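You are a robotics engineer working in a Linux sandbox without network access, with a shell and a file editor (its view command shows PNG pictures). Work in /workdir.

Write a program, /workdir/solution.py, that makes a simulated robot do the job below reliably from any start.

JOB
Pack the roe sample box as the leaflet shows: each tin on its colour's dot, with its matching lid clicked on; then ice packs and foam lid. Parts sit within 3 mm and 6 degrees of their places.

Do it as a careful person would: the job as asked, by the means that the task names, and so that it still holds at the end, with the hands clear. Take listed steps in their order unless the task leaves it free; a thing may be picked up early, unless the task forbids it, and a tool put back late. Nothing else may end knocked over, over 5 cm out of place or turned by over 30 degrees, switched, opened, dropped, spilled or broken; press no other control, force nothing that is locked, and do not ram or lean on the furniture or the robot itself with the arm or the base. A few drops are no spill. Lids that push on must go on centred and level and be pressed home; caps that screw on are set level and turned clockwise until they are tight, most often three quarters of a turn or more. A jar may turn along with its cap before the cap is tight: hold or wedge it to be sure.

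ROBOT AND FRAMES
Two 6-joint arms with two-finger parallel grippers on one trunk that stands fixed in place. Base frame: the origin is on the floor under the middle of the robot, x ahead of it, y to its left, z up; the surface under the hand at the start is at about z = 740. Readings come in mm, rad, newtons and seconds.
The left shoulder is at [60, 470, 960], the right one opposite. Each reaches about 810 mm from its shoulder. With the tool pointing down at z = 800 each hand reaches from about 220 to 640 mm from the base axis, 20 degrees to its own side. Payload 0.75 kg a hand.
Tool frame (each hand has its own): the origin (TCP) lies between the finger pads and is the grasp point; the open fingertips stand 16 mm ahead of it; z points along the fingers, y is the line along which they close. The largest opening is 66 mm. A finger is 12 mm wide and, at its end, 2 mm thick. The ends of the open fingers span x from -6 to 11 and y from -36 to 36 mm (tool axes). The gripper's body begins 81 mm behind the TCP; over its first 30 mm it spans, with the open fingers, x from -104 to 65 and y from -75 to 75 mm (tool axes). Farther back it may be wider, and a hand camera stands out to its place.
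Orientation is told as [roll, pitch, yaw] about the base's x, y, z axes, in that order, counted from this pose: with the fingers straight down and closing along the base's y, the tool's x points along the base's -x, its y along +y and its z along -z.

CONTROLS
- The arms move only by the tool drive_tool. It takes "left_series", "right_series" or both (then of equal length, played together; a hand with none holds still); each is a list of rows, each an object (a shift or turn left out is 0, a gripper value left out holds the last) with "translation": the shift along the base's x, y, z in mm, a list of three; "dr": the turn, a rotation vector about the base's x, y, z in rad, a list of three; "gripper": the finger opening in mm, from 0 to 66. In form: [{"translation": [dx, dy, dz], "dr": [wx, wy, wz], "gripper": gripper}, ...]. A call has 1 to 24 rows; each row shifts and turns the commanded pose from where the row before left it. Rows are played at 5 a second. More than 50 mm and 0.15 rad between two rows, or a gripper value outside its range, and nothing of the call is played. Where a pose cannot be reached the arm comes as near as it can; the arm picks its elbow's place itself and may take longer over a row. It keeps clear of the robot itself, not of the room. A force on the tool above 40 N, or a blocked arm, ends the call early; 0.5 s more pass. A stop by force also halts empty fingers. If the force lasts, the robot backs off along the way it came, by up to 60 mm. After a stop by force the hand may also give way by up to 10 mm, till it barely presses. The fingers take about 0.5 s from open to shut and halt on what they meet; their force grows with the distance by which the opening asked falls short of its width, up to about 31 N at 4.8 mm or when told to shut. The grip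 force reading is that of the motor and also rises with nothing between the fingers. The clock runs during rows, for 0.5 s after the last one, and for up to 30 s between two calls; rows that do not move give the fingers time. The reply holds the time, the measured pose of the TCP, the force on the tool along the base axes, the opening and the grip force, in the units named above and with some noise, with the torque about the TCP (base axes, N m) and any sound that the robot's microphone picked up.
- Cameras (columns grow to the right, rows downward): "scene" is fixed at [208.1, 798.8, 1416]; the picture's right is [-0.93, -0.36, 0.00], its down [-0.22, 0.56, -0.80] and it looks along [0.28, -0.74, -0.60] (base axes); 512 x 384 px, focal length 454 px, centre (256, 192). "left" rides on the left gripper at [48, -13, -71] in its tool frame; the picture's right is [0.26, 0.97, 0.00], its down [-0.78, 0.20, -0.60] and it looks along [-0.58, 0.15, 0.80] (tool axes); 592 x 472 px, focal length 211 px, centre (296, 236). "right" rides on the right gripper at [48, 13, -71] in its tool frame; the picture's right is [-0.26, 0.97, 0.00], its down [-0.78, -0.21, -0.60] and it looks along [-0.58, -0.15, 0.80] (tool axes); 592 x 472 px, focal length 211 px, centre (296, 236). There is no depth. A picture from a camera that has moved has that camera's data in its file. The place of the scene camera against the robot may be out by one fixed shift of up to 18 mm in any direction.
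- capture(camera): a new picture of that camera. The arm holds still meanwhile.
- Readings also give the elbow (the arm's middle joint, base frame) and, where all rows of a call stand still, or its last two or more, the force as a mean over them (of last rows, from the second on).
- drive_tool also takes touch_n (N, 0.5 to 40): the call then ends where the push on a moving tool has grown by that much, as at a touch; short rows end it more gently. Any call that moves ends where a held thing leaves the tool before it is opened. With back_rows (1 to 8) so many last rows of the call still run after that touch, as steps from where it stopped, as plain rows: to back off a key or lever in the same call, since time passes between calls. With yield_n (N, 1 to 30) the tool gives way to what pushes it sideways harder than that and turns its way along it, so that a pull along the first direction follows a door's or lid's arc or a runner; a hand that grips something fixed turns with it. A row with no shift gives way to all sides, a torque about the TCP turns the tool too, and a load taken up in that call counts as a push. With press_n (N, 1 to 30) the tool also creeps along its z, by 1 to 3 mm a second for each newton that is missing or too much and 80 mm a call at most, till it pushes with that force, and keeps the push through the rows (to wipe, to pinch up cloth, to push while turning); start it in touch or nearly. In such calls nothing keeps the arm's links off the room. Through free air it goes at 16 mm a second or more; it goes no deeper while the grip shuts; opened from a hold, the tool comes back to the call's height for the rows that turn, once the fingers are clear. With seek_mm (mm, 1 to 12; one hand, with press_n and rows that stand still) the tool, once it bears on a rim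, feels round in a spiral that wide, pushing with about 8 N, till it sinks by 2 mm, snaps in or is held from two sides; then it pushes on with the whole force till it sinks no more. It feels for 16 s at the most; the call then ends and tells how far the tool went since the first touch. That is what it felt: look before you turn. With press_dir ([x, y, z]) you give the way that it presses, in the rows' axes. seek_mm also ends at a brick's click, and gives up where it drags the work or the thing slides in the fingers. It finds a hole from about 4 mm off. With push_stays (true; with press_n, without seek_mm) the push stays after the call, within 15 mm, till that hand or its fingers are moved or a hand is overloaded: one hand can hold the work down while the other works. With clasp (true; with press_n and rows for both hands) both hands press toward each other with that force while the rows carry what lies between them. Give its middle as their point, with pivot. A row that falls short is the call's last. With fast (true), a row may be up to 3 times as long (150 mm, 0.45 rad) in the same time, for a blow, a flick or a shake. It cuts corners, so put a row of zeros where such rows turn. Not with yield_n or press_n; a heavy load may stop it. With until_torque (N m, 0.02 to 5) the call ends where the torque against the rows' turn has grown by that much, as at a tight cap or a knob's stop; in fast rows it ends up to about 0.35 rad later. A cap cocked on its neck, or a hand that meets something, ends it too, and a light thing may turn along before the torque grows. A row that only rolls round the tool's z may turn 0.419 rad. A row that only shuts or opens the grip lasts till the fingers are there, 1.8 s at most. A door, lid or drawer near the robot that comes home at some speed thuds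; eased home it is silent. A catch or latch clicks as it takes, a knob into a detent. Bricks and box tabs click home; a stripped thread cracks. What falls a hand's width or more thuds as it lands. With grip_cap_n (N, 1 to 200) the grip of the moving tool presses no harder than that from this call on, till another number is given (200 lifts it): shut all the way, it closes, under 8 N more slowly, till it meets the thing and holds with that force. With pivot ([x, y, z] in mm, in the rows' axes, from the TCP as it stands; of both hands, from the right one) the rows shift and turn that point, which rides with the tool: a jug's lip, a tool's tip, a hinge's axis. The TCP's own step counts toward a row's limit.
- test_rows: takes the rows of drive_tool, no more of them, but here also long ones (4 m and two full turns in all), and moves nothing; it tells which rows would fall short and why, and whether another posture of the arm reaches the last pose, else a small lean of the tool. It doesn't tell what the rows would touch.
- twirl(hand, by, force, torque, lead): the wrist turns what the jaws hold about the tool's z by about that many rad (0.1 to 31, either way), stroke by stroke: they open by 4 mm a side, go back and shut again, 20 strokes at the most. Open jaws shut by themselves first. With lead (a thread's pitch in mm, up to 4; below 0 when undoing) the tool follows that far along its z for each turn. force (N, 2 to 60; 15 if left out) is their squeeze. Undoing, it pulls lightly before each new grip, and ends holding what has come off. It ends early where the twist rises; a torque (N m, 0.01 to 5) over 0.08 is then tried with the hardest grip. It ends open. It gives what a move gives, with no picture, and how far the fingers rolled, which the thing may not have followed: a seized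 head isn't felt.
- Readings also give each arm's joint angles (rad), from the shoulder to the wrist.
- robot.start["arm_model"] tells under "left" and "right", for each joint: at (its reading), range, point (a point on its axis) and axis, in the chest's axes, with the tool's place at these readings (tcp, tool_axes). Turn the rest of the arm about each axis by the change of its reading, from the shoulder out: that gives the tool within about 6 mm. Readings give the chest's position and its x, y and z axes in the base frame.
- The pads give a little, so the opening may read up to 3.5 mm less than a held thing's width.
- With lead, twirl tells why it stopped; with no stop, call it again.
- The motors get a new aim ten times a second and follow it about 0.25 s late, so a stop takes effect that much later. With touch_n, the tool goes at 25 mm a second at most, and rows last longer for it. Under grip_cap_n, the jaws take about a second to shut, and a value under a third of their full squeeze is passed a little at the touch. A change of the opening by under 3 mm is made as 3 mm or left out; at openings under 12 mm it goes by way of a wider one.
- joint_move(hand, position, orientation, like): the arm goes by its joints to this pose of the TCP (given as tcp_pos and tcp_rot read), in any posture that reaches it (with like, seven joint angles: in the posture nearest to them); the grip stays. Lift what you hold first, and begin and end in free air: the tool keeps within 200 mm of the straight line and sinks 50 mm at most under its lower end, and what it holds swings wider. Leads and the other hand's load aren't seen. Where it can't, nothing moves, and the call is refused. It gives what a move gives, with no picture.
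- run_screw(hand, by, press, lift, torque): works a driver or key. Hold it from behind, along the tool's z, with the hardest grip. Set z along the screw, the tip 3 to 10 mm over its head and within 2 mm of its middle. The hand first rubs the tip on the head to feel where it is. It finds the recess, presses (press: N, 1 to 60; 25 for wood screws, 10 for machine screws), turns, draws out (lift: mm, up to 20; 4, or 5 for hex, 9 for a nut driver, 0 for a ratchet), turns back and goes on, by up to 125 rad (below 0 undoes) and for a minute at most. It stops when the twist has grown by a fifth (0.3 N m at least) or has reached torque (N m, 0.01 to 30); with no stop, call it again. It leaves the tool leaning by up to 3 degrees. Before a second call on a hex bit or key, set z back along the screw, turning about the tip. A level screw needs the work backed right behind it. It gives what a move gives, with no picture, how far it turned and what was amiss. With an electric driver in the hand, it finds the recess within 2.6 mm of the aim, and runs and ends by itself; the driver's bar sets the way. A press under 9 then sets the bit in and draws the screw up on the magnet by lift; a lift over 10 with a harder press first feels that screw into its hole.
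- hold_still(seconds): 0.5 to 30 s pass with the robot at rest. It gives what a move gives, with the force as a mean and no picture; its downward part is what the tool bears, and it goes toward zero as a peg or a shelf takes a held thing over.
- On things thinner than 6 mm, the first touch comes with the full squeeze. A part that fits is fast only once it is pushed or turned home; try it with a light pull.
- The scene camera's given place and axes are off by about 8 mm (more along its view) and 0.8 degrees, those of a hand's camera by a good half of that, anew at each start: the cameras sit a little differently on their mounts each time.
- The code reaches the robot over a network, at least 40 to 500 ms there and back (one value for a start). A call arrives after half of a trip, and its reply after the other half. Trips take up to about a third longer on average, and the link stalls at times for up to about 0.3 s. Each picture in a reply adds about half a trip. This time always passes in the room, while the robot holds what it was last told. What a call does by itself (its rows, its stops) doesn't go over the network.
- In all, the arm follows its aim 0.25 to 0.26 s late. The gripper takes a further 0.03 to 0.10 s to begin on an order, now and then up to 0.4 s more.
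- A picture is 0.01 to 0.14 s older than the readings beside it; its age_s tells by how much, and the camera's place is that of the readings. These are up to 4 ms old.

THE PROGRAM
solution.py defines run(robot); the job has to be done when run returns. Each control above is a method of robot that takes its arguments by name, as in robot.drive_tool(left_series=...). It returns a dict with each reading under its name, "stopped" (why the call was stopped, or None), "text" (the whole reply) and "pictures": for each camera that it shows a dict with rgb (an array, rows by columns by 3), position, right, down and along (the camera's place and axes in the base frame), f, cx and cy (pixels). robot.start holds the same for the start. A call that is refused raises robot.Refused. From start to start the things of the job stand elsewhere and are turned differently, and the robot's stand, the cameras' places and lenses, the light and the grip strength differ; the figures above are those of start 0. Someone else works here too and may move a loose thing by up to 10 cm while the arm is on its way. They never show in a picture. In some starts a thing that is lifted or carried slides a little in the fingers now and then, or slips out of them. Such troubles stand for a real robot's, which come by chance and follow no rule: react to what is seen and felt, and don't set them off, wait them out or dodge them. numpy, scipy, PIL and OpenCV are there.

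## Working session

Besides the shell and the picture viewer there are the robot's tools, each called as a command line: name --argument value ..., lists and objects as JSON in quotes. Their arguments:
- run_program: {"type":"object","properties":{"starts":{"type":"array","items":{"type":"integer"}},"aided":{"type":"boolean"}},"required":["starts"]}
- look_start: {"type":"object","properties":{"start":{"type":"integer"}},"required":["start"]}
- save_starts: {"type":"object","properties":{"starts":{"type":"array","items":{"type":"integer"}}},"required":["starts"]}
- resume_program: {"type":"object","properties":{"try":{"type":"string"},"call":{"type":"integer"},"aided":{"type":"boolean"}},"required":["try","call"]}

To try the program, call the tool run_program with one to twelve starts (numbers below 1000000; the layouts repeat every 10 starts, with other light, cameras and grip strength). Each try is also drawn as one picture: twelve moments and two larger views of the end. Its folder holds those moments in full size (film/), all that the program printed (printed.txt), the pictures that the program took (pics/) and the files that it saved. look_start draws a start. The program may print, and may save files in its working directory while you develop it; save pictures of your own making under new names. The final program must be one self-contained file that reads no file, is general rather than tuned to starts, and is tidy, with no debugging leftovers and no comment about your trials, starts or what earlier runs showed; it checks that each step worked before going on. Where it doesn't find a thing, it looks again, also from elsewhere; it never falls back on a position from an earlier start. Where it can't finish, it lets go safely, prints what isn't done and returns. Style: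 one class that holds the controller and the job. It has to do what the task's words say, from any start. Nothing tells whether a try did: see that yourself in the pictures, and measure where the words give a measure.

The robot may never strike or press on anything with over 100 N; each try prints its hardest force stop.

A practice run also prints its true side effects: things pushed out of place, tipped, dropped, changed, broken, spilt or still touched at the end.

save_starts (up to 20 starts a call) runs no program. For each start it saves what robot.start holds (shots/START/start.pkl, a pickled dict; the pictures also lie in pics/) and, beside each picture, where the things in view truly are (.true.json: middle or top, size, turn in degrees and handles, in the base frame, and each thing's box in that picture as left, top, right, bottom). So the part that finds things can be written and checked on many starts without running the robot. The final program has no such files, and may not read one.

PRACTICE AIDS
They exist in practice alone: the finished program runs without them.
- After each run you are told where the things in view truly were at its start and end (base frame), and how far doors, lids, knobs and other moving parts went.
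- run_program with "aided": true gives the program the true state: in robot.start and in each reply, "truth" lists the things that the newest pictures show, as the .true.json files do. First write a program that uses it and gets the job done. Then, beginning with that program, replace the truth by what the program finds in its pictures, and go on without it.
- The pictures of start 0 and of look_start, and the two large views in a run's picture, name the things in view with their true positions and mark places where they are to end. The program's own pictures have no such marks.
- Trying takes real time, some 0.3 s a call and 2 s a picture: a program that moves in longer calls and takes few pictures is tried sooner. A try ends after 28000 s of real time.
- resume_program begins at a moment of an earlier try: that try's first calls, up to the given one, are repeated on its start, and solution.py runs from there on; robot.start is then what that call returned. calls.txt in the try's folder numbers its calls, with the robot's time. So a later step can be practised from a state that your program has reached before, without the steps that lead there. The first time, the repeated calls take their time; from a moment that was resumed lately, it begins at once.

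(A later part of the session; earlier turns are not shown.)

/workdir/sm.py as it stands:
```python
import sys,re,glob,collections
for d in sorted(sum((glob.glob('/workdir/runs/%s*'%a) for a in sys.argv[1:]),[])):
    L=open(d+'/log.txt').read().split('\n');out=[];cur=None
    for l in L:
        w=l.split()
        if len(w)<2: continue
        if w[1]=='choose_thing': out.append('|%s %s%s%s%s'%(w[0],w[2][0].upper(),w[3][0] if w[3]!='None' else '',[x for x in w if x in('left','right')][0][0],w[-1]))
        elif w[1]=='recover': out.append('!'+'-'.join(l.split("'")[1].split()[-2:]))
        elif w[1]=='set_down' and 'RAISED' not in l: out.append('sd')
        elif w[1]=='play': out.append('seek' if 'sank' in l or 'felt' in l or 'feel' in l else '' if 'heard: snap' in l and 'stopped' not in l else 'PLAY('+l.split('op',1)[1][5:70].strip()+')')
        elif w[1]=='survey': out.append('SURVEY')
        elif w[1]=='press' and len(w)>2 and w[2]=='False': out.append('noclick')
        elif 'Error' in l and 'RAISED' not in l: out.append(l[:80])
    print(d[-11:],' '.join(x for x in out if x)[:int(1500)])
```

run_program --starts '[20,21,22,23,24,25,26,27,28,29]'

```text
start 20: the program ran to its end; ended at 878 s after 647 calls; force stops 0; side effects: none; picture: runs/021_start20/film.png
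truly, at the start (base frame, mm): orange roe tin middle [610.0, 222.0, 757.0], turned -104.0 degrees; orange roe tin middle [347.0, -46.0, 757.0], turned 19.0 degrees; black roe tin middle [518.0, 229.0, 757.0], turned 9.0 degrees; black roe tin middle [571.0, 125.0, 757.0], turned -61.0 degrees; yellow roe tin middle [627.0, 322.0, 757.0], turned 77.0 degrees; yellow roe tin middle [294.0, 214.0, 757.0], turned -66.0 degrees; small ice pack middle [431.0, 148.0, 760.0], turned -162.0 degrees; small ice pack middle [316.0, -174.0, 760.0], turned -153.0 degrees; foam box lid middle [526.0, -493.0, 762.0], turned -19.0 degrees; orange tin lid middle [480.0, 311.0, 746.0], turned 82.0 degrees; orange tin lid middle [640.0, 421.0, 746.0], turned 80.0 degrees; black tin lid middle [383.0, 262.0, 746.0], turned 75.0 degrees; black tin lid middle [265.0, -90.0, 746.0], turned -14.0 degrees; yellow tin lid middle [307.0, 79.0, 746.0], turned 115.0 degrees; yellow tin lid middle [400.0, 353.0, 746.0], turned -64.0 degrees; foam sample box middle [495.0, -100.0, 771.0], turned -90.0 degrees
truly, at the end (base frame, mm): orange roe tin middle [531.0, -28.0, 771.0], turned -150.0 degrees; orange roe tin middle [461.0, -28.0, 771.0], turned 19.0 degrees; black roe tin middle [532.0, -98.0, 771.0], turned 72.0 degrees; black roe tin middle [461.0, -98.0, 771.0], turned -88.0 degrees; yellow roe tin middle [531.0, -168.0, 771.0], turned 173.0 degrees; small ice pack middle [497.0, 24.0, 774.0], turned -180.0 degrees; foam box lid middle [496.0, -98.0, 817.0], turned 90.0 degrees; orange tin lid middle [531.0, -28.0, 784.0], turned -35.0 degrees; orange tin lid middle [461.0, -28.0, 784.0], turned 81.0 degrees; black tin lid middle [532.0, -98.0, 784.0], turned -11.0 degrees;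 black tin lid middle [461.0, -98.0, 785.0], turned -103.0 degrees; yellow tin lid middle [531.0, -168.0, 785.0], turned 84.0 degrees
647 done 15

start 21: the program ran to its end; ended at 1278 s after 895 calls; force stops 0; side effects: none; picture: runs/021_start21/film.png
truly, at the start (base frame, mm): orange roe tin middle [572.0, 336.0, 757.0], turned 36.0 degrees; orange roe tin middle [504.0, 60.0, 757.0], turned 20.0 degrees; black roe tin middle [404.0, 102.0, 757.0], turned 63.0 degrees; black roe tin middle [649.0, 134.0, 757.0], turned 110.0 degrees; yellow roe tin middle [462.0, 242.0, 757.0], turned 40.0 degrees; yellow roe tin middle [296.0, -46.0, 757.0], turned -145.0 degrees; small ice pack middle [323.0, -147.0, 760.0], turned -169.0 degrees; small ice pack middle [317.0, -228.0, 760.0], turned -26.0 degrees; foam box lid middle [447.0, -585.0, 762.0], turned 19.0 degrees; orange tin lid middle [274.0, 302.0, 746.0], turned 173.0 degrees; orange tin lid middle [727.0, 253.0, 746.0], turned -35.0 degrees; black tin lid middle [312.0, 210.0, 746.0], turned 11.0 degrees; black tin lid middle [301.0, 88.0, 746.0], turned -60.0 degrees; yellow tin lid middle [477.0, 371.0, 746.0], turned 169.0 degrees; yellow tin lid middle [546.0, 170.0, 746.0], turned 146.0 degrees; foam sample box middle [495.0, -150.0, 771.0], turned -90.0 degrees
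truly, at the end (base frame, mm): black roe tin middle [531.0, -148.0, 771.0], turned 33.0 degrees; yellow roe tin middle [531.0, -218.0, 771.0], turned -24.0 degrees; small ice pack middle [496.0, -270.0, 774.0], turned -180.0 degrees; small ice pack middle [495.0, -27.0, 774.0], turned -180.0 degrees; foam box lid middle [495.0, -149.0, 817.0], turned 90.0 degrees; orange tin lid middle [461.0, -78.0, 784.0], turned -103.0 degrees; orange tin lid middle [531.0, -78.0, 784.0], turned -65.0 degrees; black tin lid middle [461.0, -148.0, 784.0], turned 44.0 degrees; black tin lid middle [531.0, -148.0, 784.0], turned -103.0 degrees; yellow tin lid middle [531.0, -218.0, 784.0], turned 93.0 degrees; yellow tin lid middle [461.0, -218.0, 784.0], turned 86.0 degrees; foam sample box middle [496.0, -149.0, 771.0], turned -90.0 degrees
895 done 15

start 22: the program ran to its end; ended at 1016 s after 694 calls; force stops 0; side effects: none; picture: runs/021_start22/film.png
truly, at the start (base frame, mm): orange roe tin middle [620.0, 255.0, 757.0], turned -94.0 degrees; orange roe tin middle [541.0, 172.0, 757.0], turned -134.0 degrees; black roe tin middle [466.0, 371.0, 757.0], turned -11.0 degrees; black roe tin middle [698.0, 242.0, 757.0], turned 52.0 degrees; yellow roe tin middle [534.0, 282.0, 757.0], turned 138.0 degrees; yellow roe tin middle [447.0, 177.0, 757.0], turned 24.0 degrees; small ice pack middle [308.0, -111.0, 760.0], turned -74.0 degrees; small ice pack middle [401.0, -167.0, 760.0], turned 112.0 degrees; foam box lid middle [482.0, -496.0, 762.0], turned -146.0 degrees; orange tin lid middle [364.0, 310.0, 746.0], turned -122.0 degrees; orange tin lid middle [383.0, 23.0, 746.0], turned -105.0 degrees; black tin lid middle [639.0,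 405.0, 746.0], turned -14.0 degrees; black tin lid middle [330.0, 143.0, 746.0], turned 87.0 degrees; yellow tin lid middle [447.0, 465.0, 746.0], turned -172.0 degrees; yellow tin lid middle [448.0, 265.0, 746.0], turned -86.0 degrees; foam sample box middle [545.0, -50.0, 771.0], turned -90.0 degrees
truly, at the end (base frame, mm): orange roe tin middle [581.0, 22.0, 771.0], turned -125.0 degrees; orange roe tin middle [510.0, 23.0, 771.0], turned -119.0 degrees; black roe tin middle [510.0, -48.0, 771.0], turned -113.0 degrees; black roe tin middle [580.0, -48.0, 771.0], turned 8.0 degrees; yellow roe tin middle [580.0, -117.0, 771.0], turned -22.0 degrees; small ice pack middle [545.0, 73.0, 774.0], turned -180.0 degrees; foam box lid middle [546.0, -49.0, 817.0], turned -90.0 degrees; orange tin lid middle [581.0, 22.0, 784.0], turned 147.0 degrees; orange tin lid middle [510.0, 23.0, 784.0], turned -73.0 degrees; black tin lid middle [510.0, -48.0, 785.0], turned -27.0 degrees; black tin lid middle [580.0, -48.0, 784.0], turned 73.0 degrees; yellow tin lid middle [580.0, -117.0, 784.0], turned 139.0 degrees
694 done 15

start 23: the program ran to its end; ended at 804 s after 599 calls; force stops 0; side effects: none; picture: runs/021_start23/film.png
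truly, at the start (base frame, mm): orange roe tin middle [567.0, 361.0, 757.0], turned -89.0 degrees; orange roe tin middle [643.0, 422.0, 757.0], turned -177.0 degrees; black roe tin middle [495.0, 331.0, 757.0], turned 146.0 degrees; black roe tin middle [731.0, 272.0, 757.0], turned -8.0 degrees; yellow roe tin middle [564.0, 471.0, 757.0], turned 108.0 degrees; yellow roe tin middle [301.0, 168.0, 757.0], turned -118.0 degrees; small ice pack middle [275.0, -104.0, 760.0], turned 105.0 degrees; small ice pack middle [623.0, 6.0, 760.0], turned -85.0 degrees; foam box lid middle [459.0, -408.0, 762.0], turned -131.0 degrees; orange tin lid middle [310.0, 293.0, 746.0], turned 178.0 degrees; orange tin lid middle [329.0, 63.0, 746.0], turned 107.0 degrees; black tin lid middle [350.0, 421.0, 746.0], turned -12.0 degrees; black tin lid middle [400.0, 239.0, 746.0], turned -98.0 degrees; yellow tin lid middle [488.0, 207.0, 746.0], turned 84.0 degrees; yellow tin lid middle [403.0, 339.0, 746.0], turned -21.0 degrees; foam sample box middle [495.0, 0.0, 771.0], turned -90.0 degrees
truly, at the end (base frame, mm): orange roe tin middle [458.0, 71.0, 771.0], turned -104.0 degrees; orange roe tin middle [528.0, 72.0, 771.0], turned 139.0 degrees; black roe tin middle [459.0, 2.0, 771.0], turned 146.0 degrees; black roe tin middle [529.0, 3.0, 771.0], turned -37.0 degrees; yellow roe tin middle [527.0, -68.0, 771.0], turned -163.0 degrees; small ice pack middle [493.0, 123.0, 774.0], turned 0.0 degrees; foam box lid middle [492.0, 1.0, 817.0], turned 90.0 degrees; orange tin lid middle [528.0, 72.0, 784.0], turned -123.0 degrees; orange tin lid middle [458.0, 71.0, 784.0], turned 123.0 degrees; black tin lid middle [529.0, 3.0, 784.0], turned -132.0 degrees; black tin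 lid middle [459.0, 2.0, 784.0], turned -98.0 degrees; yellow tin lid middle [527.0, -68.0, 784.0], turned 129.0 degrees
599 done 15

start 24: the program ran to its end; ended at 1154 s after 814 calls; force stops 0; side effects: none; picture: runs/021_start24/film.png
truly, at the start (base frame, mm): orange roe tin middle [379.0, 84.0, 757.0], turned -77.0 degrees; orange roe tin middle [514.0, -76.0, 757.0], turned -81.0 degrees; black roe tin middle [590.0, 115.0, 757.0], turned -47.0 degrees; black roe tin middle [647.0, -255.0, 757.0], turned -20.0 degrees; yellow roe tin middle [281.0, 15.0, 757.0], turned 66.0 degrees; yellow roe tin middle [512.0, 206.0, 757.0], turned -132.0 degrees; small ice pack middle [337.0, -241.0, 760.0], turned -93.0 degrees; small ice pack middle [324.0, -401.0, 760.0], turned 39.0 degrees; foam box lid middle [386.0, -681.0, 762.0], turned -80.0 degrees; orange tin lid middle [360.0, 231.0, 746.0], turned 153.0 degrees; orange tin lid middle [276.0, -226.0, 746.0], turned -164.0 degrees; black tin lid middle [575.0, 18.0, 746.0], turned 25.0 degrees; black tin lid middle [291.0, -112.0, 746.0], turned 61.0 degrees; yellow tin lid middle [243.0, 112.0, 746.0], turned -52.0 degrees; yellow tin lid middle [383.0, -19.0, 746.0], turned 120.0 degrees; foam sample box middle [495.0, -300.0, 771.0], turned -90.0 degrees
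truly, at the end (base frame, mm): orange roe tin middle [462.0, -229.0, 771.0], turned -135.0 degrees; black roe tin middle [461.0, -299.0, 771.0], turned -109.0 degrees; yellow roe tin middle [463.0, -369.0, 771.0], turned 139.0 degrees; small ice pack middle [496.0, -177.0, 774.0], turned 180.0 degrees; foam box lid middle [500.0, -447.0, 824.0], turned 30.0 degrees; orange tin lid middle [531.0, -229.0, 784.0], turned 80.0 degrees; orange tin lid middle [462.0, -229.0, 784.0], turned -157.0 degrees; black tin lid middle [532.0, -299.0, 784.0], turned -33.0 degrees; black tin lid middle [461.0, -299.0, 784.0], turned 32.0 degrees; yellow tin lid middle [463.0, -369.0, 784.0], turned -37.0 degrees; foam sample box middle [497.0, -299.0, 771.0], turned -90.0 degrees
Not packed: foam lid (none was found within reach)
814 done 14

start 25: the program ran to its end; ended at 1087 s after 782 calls; force stops 0; side effects: none; picture: runs/021_start25/film.png
truly, at the start (base frame, mm): orange roe tin middle [554.0, 190.0, 757.0], turned -128.0 degrees; orange roe tin middle [552.0, 105.0, 757.0], turned 6.0 degrees; black roe tin middle [715.0, 213.0, 757.0], turned 118.0 degrees; black roe tin middle [633.0, 108.0, 757.0], turned -57.0 degrees; yellow roe tin middle [638.0, 297.0, 757.0], turned -99.0 degrees; yellow roe tin middle [553.0, 304.0, 757.0], turned -24.0 degrees; small ice pack middle [318.0, -94.0, 760.0], turned -83.0 degrees; small ice pack middle [397.0, -162.0, 760.0], turned 93.0 degrees; foam box lid middle [510.0, -538.0, 762.0], turned 159.0 degrees; orange tin lid middle [338.0, 179.0, 746.0], turned 107.0 degrees; orange tin lid middle [458.0, 73.0, 746.0], turned -51.0 degrees; black tin lid middle [446.0, 325.0, 746.0], turned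 176.0 degrees; black tin lid middle [333.0, 31.0, 746.0], turned -32.0 degrees; yellow tin lid middle [355.0, 309.0, 746.0], turned -107.0 degrees; yellow tin lid middle [443.0, 161.0, 746.0], turned -14.0 degrees; foam sample box middle [545.0, -150.0, 771.0], turned -90.0 degrees
truly, at the end (base frame, mm): black roe tin middle [578.0, -152.0, 771.0], turned 102.0 degrees; yellow roe tin middle [578.0, -221.0, 771.0], turned -58.0 degrees; small ice pack middle [543.0, -273.0, 774.0], turned 179.0 degrees; small ice pack middle [545.0, -28.0, 774.0], turned 180.0 degrees; foam box lid middle [544.0, -151.0, 817.0], turned -90.0 degrees; orange tin lid middle [579.0, -82.0, 784.0], turned 46.0 degrees; orange tin lid middle [508.0, -81.0, 784.0], turned 38.0 degrees; black tin lid middle [578.0, -152.0, 784.0], turned 117.0 degrees; black tin lid middle [508.0, -152.0, 784.0], turned -62.0 degrees; yellow tin lid middle [578.0, -221.0, 784.0], turned -123.0 degrees; yellow tin lid middle [508.0, -221.0, 784.0], turned -56.0 degrees; foam sample box middle [544.0, -151.0, 771.0], turned -90.0 degrees
782 done 15

start 26: the program ran to its end; ended at 1027 s after 717 calls; force stops 0; side effects: none; picture: runs/021_start26/film.png
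truly, at the start (base frame, mm): orange roe tin middle [352.0, 313.0, 757.0], turned 54.0 degrees; orange roe tin middle [463.0, 479.0, 757.0], turned -164.0 degrees; black roe tin middle [505.0, 383.0, 757.0], turned -14.0 degrees; black roe tin middle [645.0, 216.0, 757.0], turned -13.0 degrees; yellow roe tin middle [617.0, 328.0, 757.0], turned 94.0 degrees; yellow roe tin middle [551.0, 197.0, 757.0], turned -143.0 degrees; small ice pack middle [376.0, -35.0, 760.0], turned 170.0 degrees; small ice pack middle [378.0, -162.0, 760.0], turned -107.0 degrees; foam box lid middle [536.0, -350.0, 762.0], turned 5.0 degrees; orange tin lid middle [397.0, 49.0, 746.0], turned 47.0 degrees; orange tin lid middle [388.0, 156.0, 746.0], turned 31.0 degrees; black tin lid middle [591.0, 417.0, 746.0], turned -34.0 degrees; black tin lid middle [481.0, 294.0, 746.0], turned 150.0 degrees; yellow tin lid middle [344.0, 466.0, 746.0], turned 43.0 degrees; yellow tin lid middle [746.0, 256.0, 746.0], turned -66.0 degrees; foam sample box middle [545.0, -50.0, 771.0], turned -90.0 degrees
truly, at the end (base frame, mm): orange roe tin middle [578.0, 21.0, 771.0], turned -34.0 degrees; orange roe tin middle [508.0, 21.0, 771.0], turned 136.0 degrees; black roe tin middle [578.0, -50.0, 771.0], turned -131.0 degrees; black roe tin middle [507.0, -50.0, 771.0], turned -59.0 degrees; yellow roe tin middle [578.0, -120.0, 771.0], turned 46.0 degrees; small ice pack middle [543.0, 72.0, 774.0], turned -180.0 degrees; foam box lid middle [544.0, -50.0, 816.0], turned 90.0 degrees; orange tin lid middle [508.0, 21.0, 784.0], turned 63.0 degrees; orange tin lid middle [578.0, 21.0, 784.0], turned 121.0 degrees; black tin lid middle [508.0, -50.0, 785.0], turned -109.0 degrees; black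 tin lid middle [578.0, -50.0, 784.0], turned -144.0 degrees; yellow tin lid middle [578.0, -120.0, 784.0], turned 156.0 degrees
717 done 15

start 27: the program ran to its end; ended at 918 s after 663 calls; force stops 0; side effects: none; picture: runs/021_start27/film.png
truly, at the start (base frame, mm): orange roe tin middle [537.0, 337.0, 757.0], turned -99.0 degrees; orange roe tin middle [578.0, 252.0, 757.0], turned 177.0 degrees; black roe tin middle [504.0, 166.0, 757.0], turned -141.0 degrees; black roe tin middle [678.0, 144.0, 757.0], turned -114.0 degrees; yellow roe tin middle [638.0, 328.0, 757.0], turned -164.0 degrees; yellow roe tin middle [424.0, 469.0, 757.0], turned -125.0 degrees; small ice pack middle [319.0, 120.0, 760.0], turned 176.0 degrees; small ice pack middle [320.0, -67.0, 760.0], turned 79.0 degrees; foam box lid middle [449.0, -442.0, 762.0], turned 123.0 degrees; orange tin lid middle [375.0, 260.0, 746.0], turned 103.0 degrees; orange tin lid middle [425.0, 181.0, 746.0], turned -9.0 degrees; black tin lid middle [457.0, 339.0, 746.0], turned -83.0 degrees; black tin lid middle [287.0, 196.0, 746.0], turned -51.0 degrees; yellow tin lid middle [303.0, 374.0, 746.0], turned -180.0 degrees; yellow tin lid middle [575.0, 423.0, 746.0], turned 135.0 degrees; foam sample box middle [495.0, -50.0, 771.0], turned -90.0 degrees
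truly, at the end (base frame, mm): orange roe tin middle [530.0, 22.0, 771.0], turned -162.0 degrees; black roe tin middle [532.0, -48.0, 771.0], turned -115.0 degrees; black roe tin middle [461.0, -49.0, 771.0], turned -175.0 degrees; yellow roe tin middle [531.0, -119.0, 771.0], turned 125.0 degrees; small ice pack middle [495.0, 74.0, 774.0], turned -180.0 degrees; foam box lid middle [495.0, -49.0, 817.0], turned 90.0 degrees; orange tin lid middle [530.0, 22.0, 784.0], turned 12.0 degrees; orange tin lid middle [460.0, 22.0, 784.0], turned 5.0 degrees; black tin lid middle [532.0, -48.0, 784.0], turned -22.0 degrees; black tin lid middle [461.0, -49.0, 785.0], turned 66.0 degrees; yellow tin lid middle [531.0, -119.0, 784.0], turned -10.0 degrees
663 done 15

start 28: the program ran to its end; ended at 1391 s after 780 calls; force stops 0; side effects: none; picture: runs/021_start28/film.png
truly, at the start (base frame, mm): orange roe tin middle [649.0, 222.0, 757.0], turned 165.0 degrees; orange roe tin middle [421.0, 380.0, 757.0], turned -79.0 degrees; black roe tin middle [771.0, 311.0, 757.0], turned 139.0 degrees; black roe tin middle [516.0, 199.0, 757.0], turned -163.0 degrees; yellow roe tin middle [676.0, 299.0, 757.0], turned 73.0 degrees; yellow roe tin middle [373.0, 301.0, 757.0], turned -89.0 degrees; small ice pack middle [274.0, -95.0, 760.0], turned 88.0 degrees; small ice pack middle [367.0, -79.0, 760.0], turned 93.0 degrees; foam box lid middle [526.0, -467.0, 762.0], turned -84.0 degrees; orange tin lid middle [343.0, 143.0, 746.0], turned 123.0 degrees; black tin lid middle [295.0, 397.0, 746.0], turned 80.0 degrees; black tin lid middle [291.0, 31.0, 746.0], turned 47.0 degrees; yellow tin lid middle [294.0, 226.0, 746.0], turned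 -83.0 degrees; yellow tin lid middle [560.0, 276.0, 746.0], turned 179.0 degrees; foam sample box middle [495.0, -100.0, 771.0], turned -90.0 degrees
truly, at the end (base frame, mm): orange roe tin middle [462.0, -29.0, 771.0], turned -176.0 degrees; orange roe tin middle [531.0, -28.0, 771.0], turned -33.0 degrees; black roe tin middle [463.0, -97.0, 771.0], turned -55.0 degrees; black roe tin middle [532.0, -98.0, 771.0], turned 94.0 degrees; yellow roe tin middle [532.0, -168.0, 771.0], turned 129.0 degrees; small ice pack middle [497.0, 24.0, 774.0], turned 180.0 degrees; foam box lid middle [498.0, -97.0, 817.0], turned -90.0 degrees; orange tin lid middle [531.0, -28.0, 784.0], turned 107.0 degrees; orange tin lid middle [462.0, -29.0, 784.0], turned -17.0 degrees; black tin lid middle [532.0, -98.0, 785.0], turned 101.0 degrees; black tin lid middle [463.0, -97.0, 784.0], turned 19.0 degrees; yellow tin lid middle [532.0, -168.0, 784.0], turned -66.0 degrees
780 done 15

start 29: the program ran to its end; ended at 1419 s after 814 calls; force stops 0; side effects: none; picture: runs/021_start29/film.png
truly, at the start (base frame, mm): orange roe tin middle [435.0, 111.0, 757.0], turned -158.0 degrees; orange roe tin middle [637.0, 232.0, 757.0], turned -116.0 degrees; black roe tin middle [699.0, 350.0, 757.0], turned -59.0 degrees; black roe tin middle [603.0, 98.0, 757.0], turned 178.0 degrees; yellow roe tin middle [423.0, 319.0, 757.0], turned 157.0 degrees; yellow roe tin middle [675.0, 75.0, 757.0], turned -161.0 degrees; small ice pack middle [361.0, -97.0, 760.0], turned -166.0 degrees; small ice pack middle [365.0, -285.0, 760.0], turned -159.0 degrees; foam box lid middle [527.0, -529.0, 762.0], turned 162.0 degrees; orange tin lid middle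 [354.0, 3.0, 746.0], turned -60.0 degrees; orange tin lid middle [361.0, 200.0, 746.0], turned 10.0 degrees; black tin lid middle [457.0, 230.0, 746.0], turned -132.0 degrees; black tin lid middle [341.0, 84.0, 746.0], turned -5.0 degrees; yellow tin lid middle [338.0, 348.0, 746.0], turned -58.0 degrees; yellow tin lid middle [521.0, 85.0, 746.0], turned 0.0 degrees; foam sample box middle [545.0, -150.0, 771.0], turned -90.0 degrees
truly, at the end (base frame, mm): black roe tin middle [582.0, -149.0, 771.0], turned -90.0 degrees; yellow roe tin middle [582.0, -219.0, 771.0], turned 112.0 degrees; small ice pack middle [546.0, -27.0, 774.0], turned -179.0 degrees; small ice pack middle [547.0, -271.0, 774.0], turned -180.0 degrees; foam box lid middle [546.0, -150.0, 817.0], turned -90.0 degrees; orange tin lid middle [512.0, -78.0, 785.0], turned -104.0 degrees; orange tin lid middle [581.0, -79.0, 785.0], turned -16.0 degrees; black tin lid middle [511.0, -149.0, 784.0], turned 170.0 degrees; black tin lid middle [582.0, -149.0, 784.0], turned -30.0 degrees; yellow tin lid middle [582.0, -219.0, 785.0], turned -178.0 degrees; yellow tin lid middle [511.0, -219.0, 784.0], turned -57.0 degrees
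814 done 15
```

```bash
cd /workdir && sed -i "s/elif w\[1\]=='survey'/elif w[1]=='draw': out.append('DRAW')\n        elif w[1]=='survey'/" sm.py && python3 sm.py 021; sed -n '/choose_thing cover/,$p' runs/021_start24/log.txt | cut -c1-260 | head -30
```

```text
021_start20 SURVEY |77 Tor15 |107 Tol35 |137 Tyr45 |170 Tbl45 |203 Tyl20 sd |224 Tyr5 |254 Tbl20 sd |275 Tbr10 |306 Lyr20 noclick |346 Lbr10 |382 Lol30 noclick |419 Lol35 noclick |454 Lbl45 noclick |489 Lyl15 sd |510 Lyr5 noclick |548 Pr0 |578 Pl25 |611 Cr20
021_start21 SURVEY |78 Tyr0 |108 Tbr30 |136 Tol45 sd |157 Tor10 |187 Tol45 |218 Tyl15 sd |237 Tyr5 |266 Tbl30 sd |286 Tbr0 |316 Lbr20 noclick |352 Lol40 noclick |390 Lbr45 noclick |431 Lol30 noclick |472 Lyl20 sd |493 Lyr5 noclick |531 Lyl15 sd |553 Lyr5 noclick |591 Pr0 |620 Pr25 |651 Cr10 !sit-well !sit-well !sit-well !sit-well !sit-well !sit-well !sit-well
021_start22 SURVEY |77 Tol20 |108 Tol35 |138 Tbl45 |169 Tyl15 sd |189 Tyr15 |218 Tyl15 sd |237 Tyr30 seek |269 Tbl15 sd |290 Tbr20 |319 Lol25 noclick |357 Lbr35 noclick |394 Lol40 noclick |435 Lbl30 |475 Lyl15 sd |496 Lyr15 noclick |533 Lyl15 sd |555 Lyr30 noclick |593 Pr15 |622 Pl30 |654 Cr45
021_start23 SURVEY |78 Tol10 |106 Tol25 |134 Tbl20 |163 Tyr35 |193 Tbl40 |223 Tyl25 |253 Lol10 noclick |290 Lol20 noclick |326 Lbl15 noclick |362 Lbl30 noclick |401 Lyl45 noclick |437 Lyl30 noclick |476 Pr10 |508 Pl35 DRAW |529 Pl25 |559 Cr40
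021_start24 SURVEY |79 Tyr5 |110 Tor15 |138 Tbr20 |167 Tor25 |196 Tyl15 sd |216 Tyr0 |246 Tbl25 sd |266 Tbr0 !the-fingers |286 Tbr0 |315 Lbr0 noclick |350 Lyr10 noclick |385 Lor0 noclick |421 Lyr30 noclick |458 Lbr45 !been-seen |475 Lol15 sd |496 Lor5 noclick |535 Lbl25 sd |557 Lbr0 noclick |596 Pr0 |626 Pr0 |658 Cr5 !the-fingers SURVEY SURVEY
021_start25 SURVEY |77 Tol20 sd |97 Tor15 |127 Tyl20 sd |147 Tyr10 |176 Tyl15 sd |196 Tyr15 seek |228 Tol20 sd |249 Tor30 |278 Tbl30 sd |297 Tbr10 |326 Tbl35 sd |346 Tbr20 |376 Lbr15 noclick |413 Lor45 noclick |448 Lor50 noclick |488 Lyl15 sd |509 Lyr10 noclick |547 Lbl15 sd |568 Lbr20 noclick |607 Lyl15 sd |628 Lyr15 noclick |665 Pr0 |695 Pr25 sd |717 Pr25 |747 Cr20
021_start26 SURVEY |77 Tol20 |106 Tol40 |134 Tbl45 seek !go-in seek |185 Tyl20 sd |205 Tyr25 |235 Tyl20 sd |255 Tyr20 |287 Tbl25 sd |308 Tbr20 |344 Lol25 noclick |382 Lol40 noclick |418 Lbl35 noclick |456 Lbl45 noclick |495 Lyl15 sd |518 Lyr15 noclick |557 Lyl45 sd |580 Lyr30 noclick |619 Pr15 |650 Pl25 |682 Cr25
021_start27 SURVEY |77 Tol20 |105 Tol30 |135 Tbl40 |164 Tbl50 |192 Tyl25 sd |211 Tyr10 |240 Tyl15 sd |259 Tyr15 |288 Lol20 noclick |327 Lol35 noclick |364 Lbl40 noclick |402 Lbl35 |440 Lyl15 sd |461 Lyr10 noclick |499 Lyl15 sd |521 Lyr15 noclick |559 Pr5 |591 Pl20 |624 Cr35
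021_start28 SURVEY |77 Tol35 !been-seen |88 Tol35 |118 Tol40 sd |140 Tol20 |168 Tbl15 sd |188 Tbr25 |219 Tyl15 sd |241 Tyr20 |272 Tyl25 sd |292 Tyr20 |322 Tbl50 sd |344 Tbr20 !go-in |389 Lbr10 noclick |427 Lor35 noclick |467 Lol30 noclick |504 Lyl15 sd |524 Lyr5 noclick |561 Lyl15 sd |583 Lyr15 noclick |621 Lbl15 sd |644 Lbr25 noclick |680 Pr0 |710 Pl20 |741 Cr30
021_start29 SURVEY |77 Tor35 |108 Tyl15 sd |126 Tyr30 |157 Tol25 sd |177 Tor25 seek |208 Tbl25 sd |226 Tbr30 |257 Tbl30 sd |275 Tbr25 |307 Tyl45 sd |325 Tyr0 |355 Lor20 noclick |389 Lbr25 noclick |429 Lyl20 sd |451 Lyr5 noclick |490 Lbl15 sd |512 Lbr10 noclick |550 Lol15 sd |572 Lor30 noclick |609 Lyl15 sd |631 Lyr15 |669 Pr5 |698 Pr25 sd |719 Pr25 |751 Cr20 !sit-well
658   choose_thing cover None [ 381. -682.] right cost 1.3 tilt 5
667   learn cover 1.00/103/0.56 sur 0.6 step [ 4.9  0.4 -0.4 -0.   0.1 -0. ]
669   learn cover 1.00/90/0.49 sur 0.5 step [ 0.4  0.   0.1 -0.1  0.2 -0. ]
672   learn cover 1.00/82/0.45 sur 0.3 step [ 0.1 -0.5 -0.  -0.   0.1  0. ]
675   lower True [-1.1  0.4 -0.4  0.2 -0.1 -0.1] F[0. 0. 5.] op56.1  
676   pick held [-3.   0.  45.1] op 25.2
676 insert cover [0. 0.] right
678 insert RAISED RuntimeError('it slipped out of the fingers')
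678 recover RuntimeError('it slipped out of the fingers')
678 look_round [ 504.54 -420.47  740.  ]
684 pick 
684 survey (1.0,)
749 survey (-1.0,)
813 pick RAISED LookupError('none was found within reach')
```

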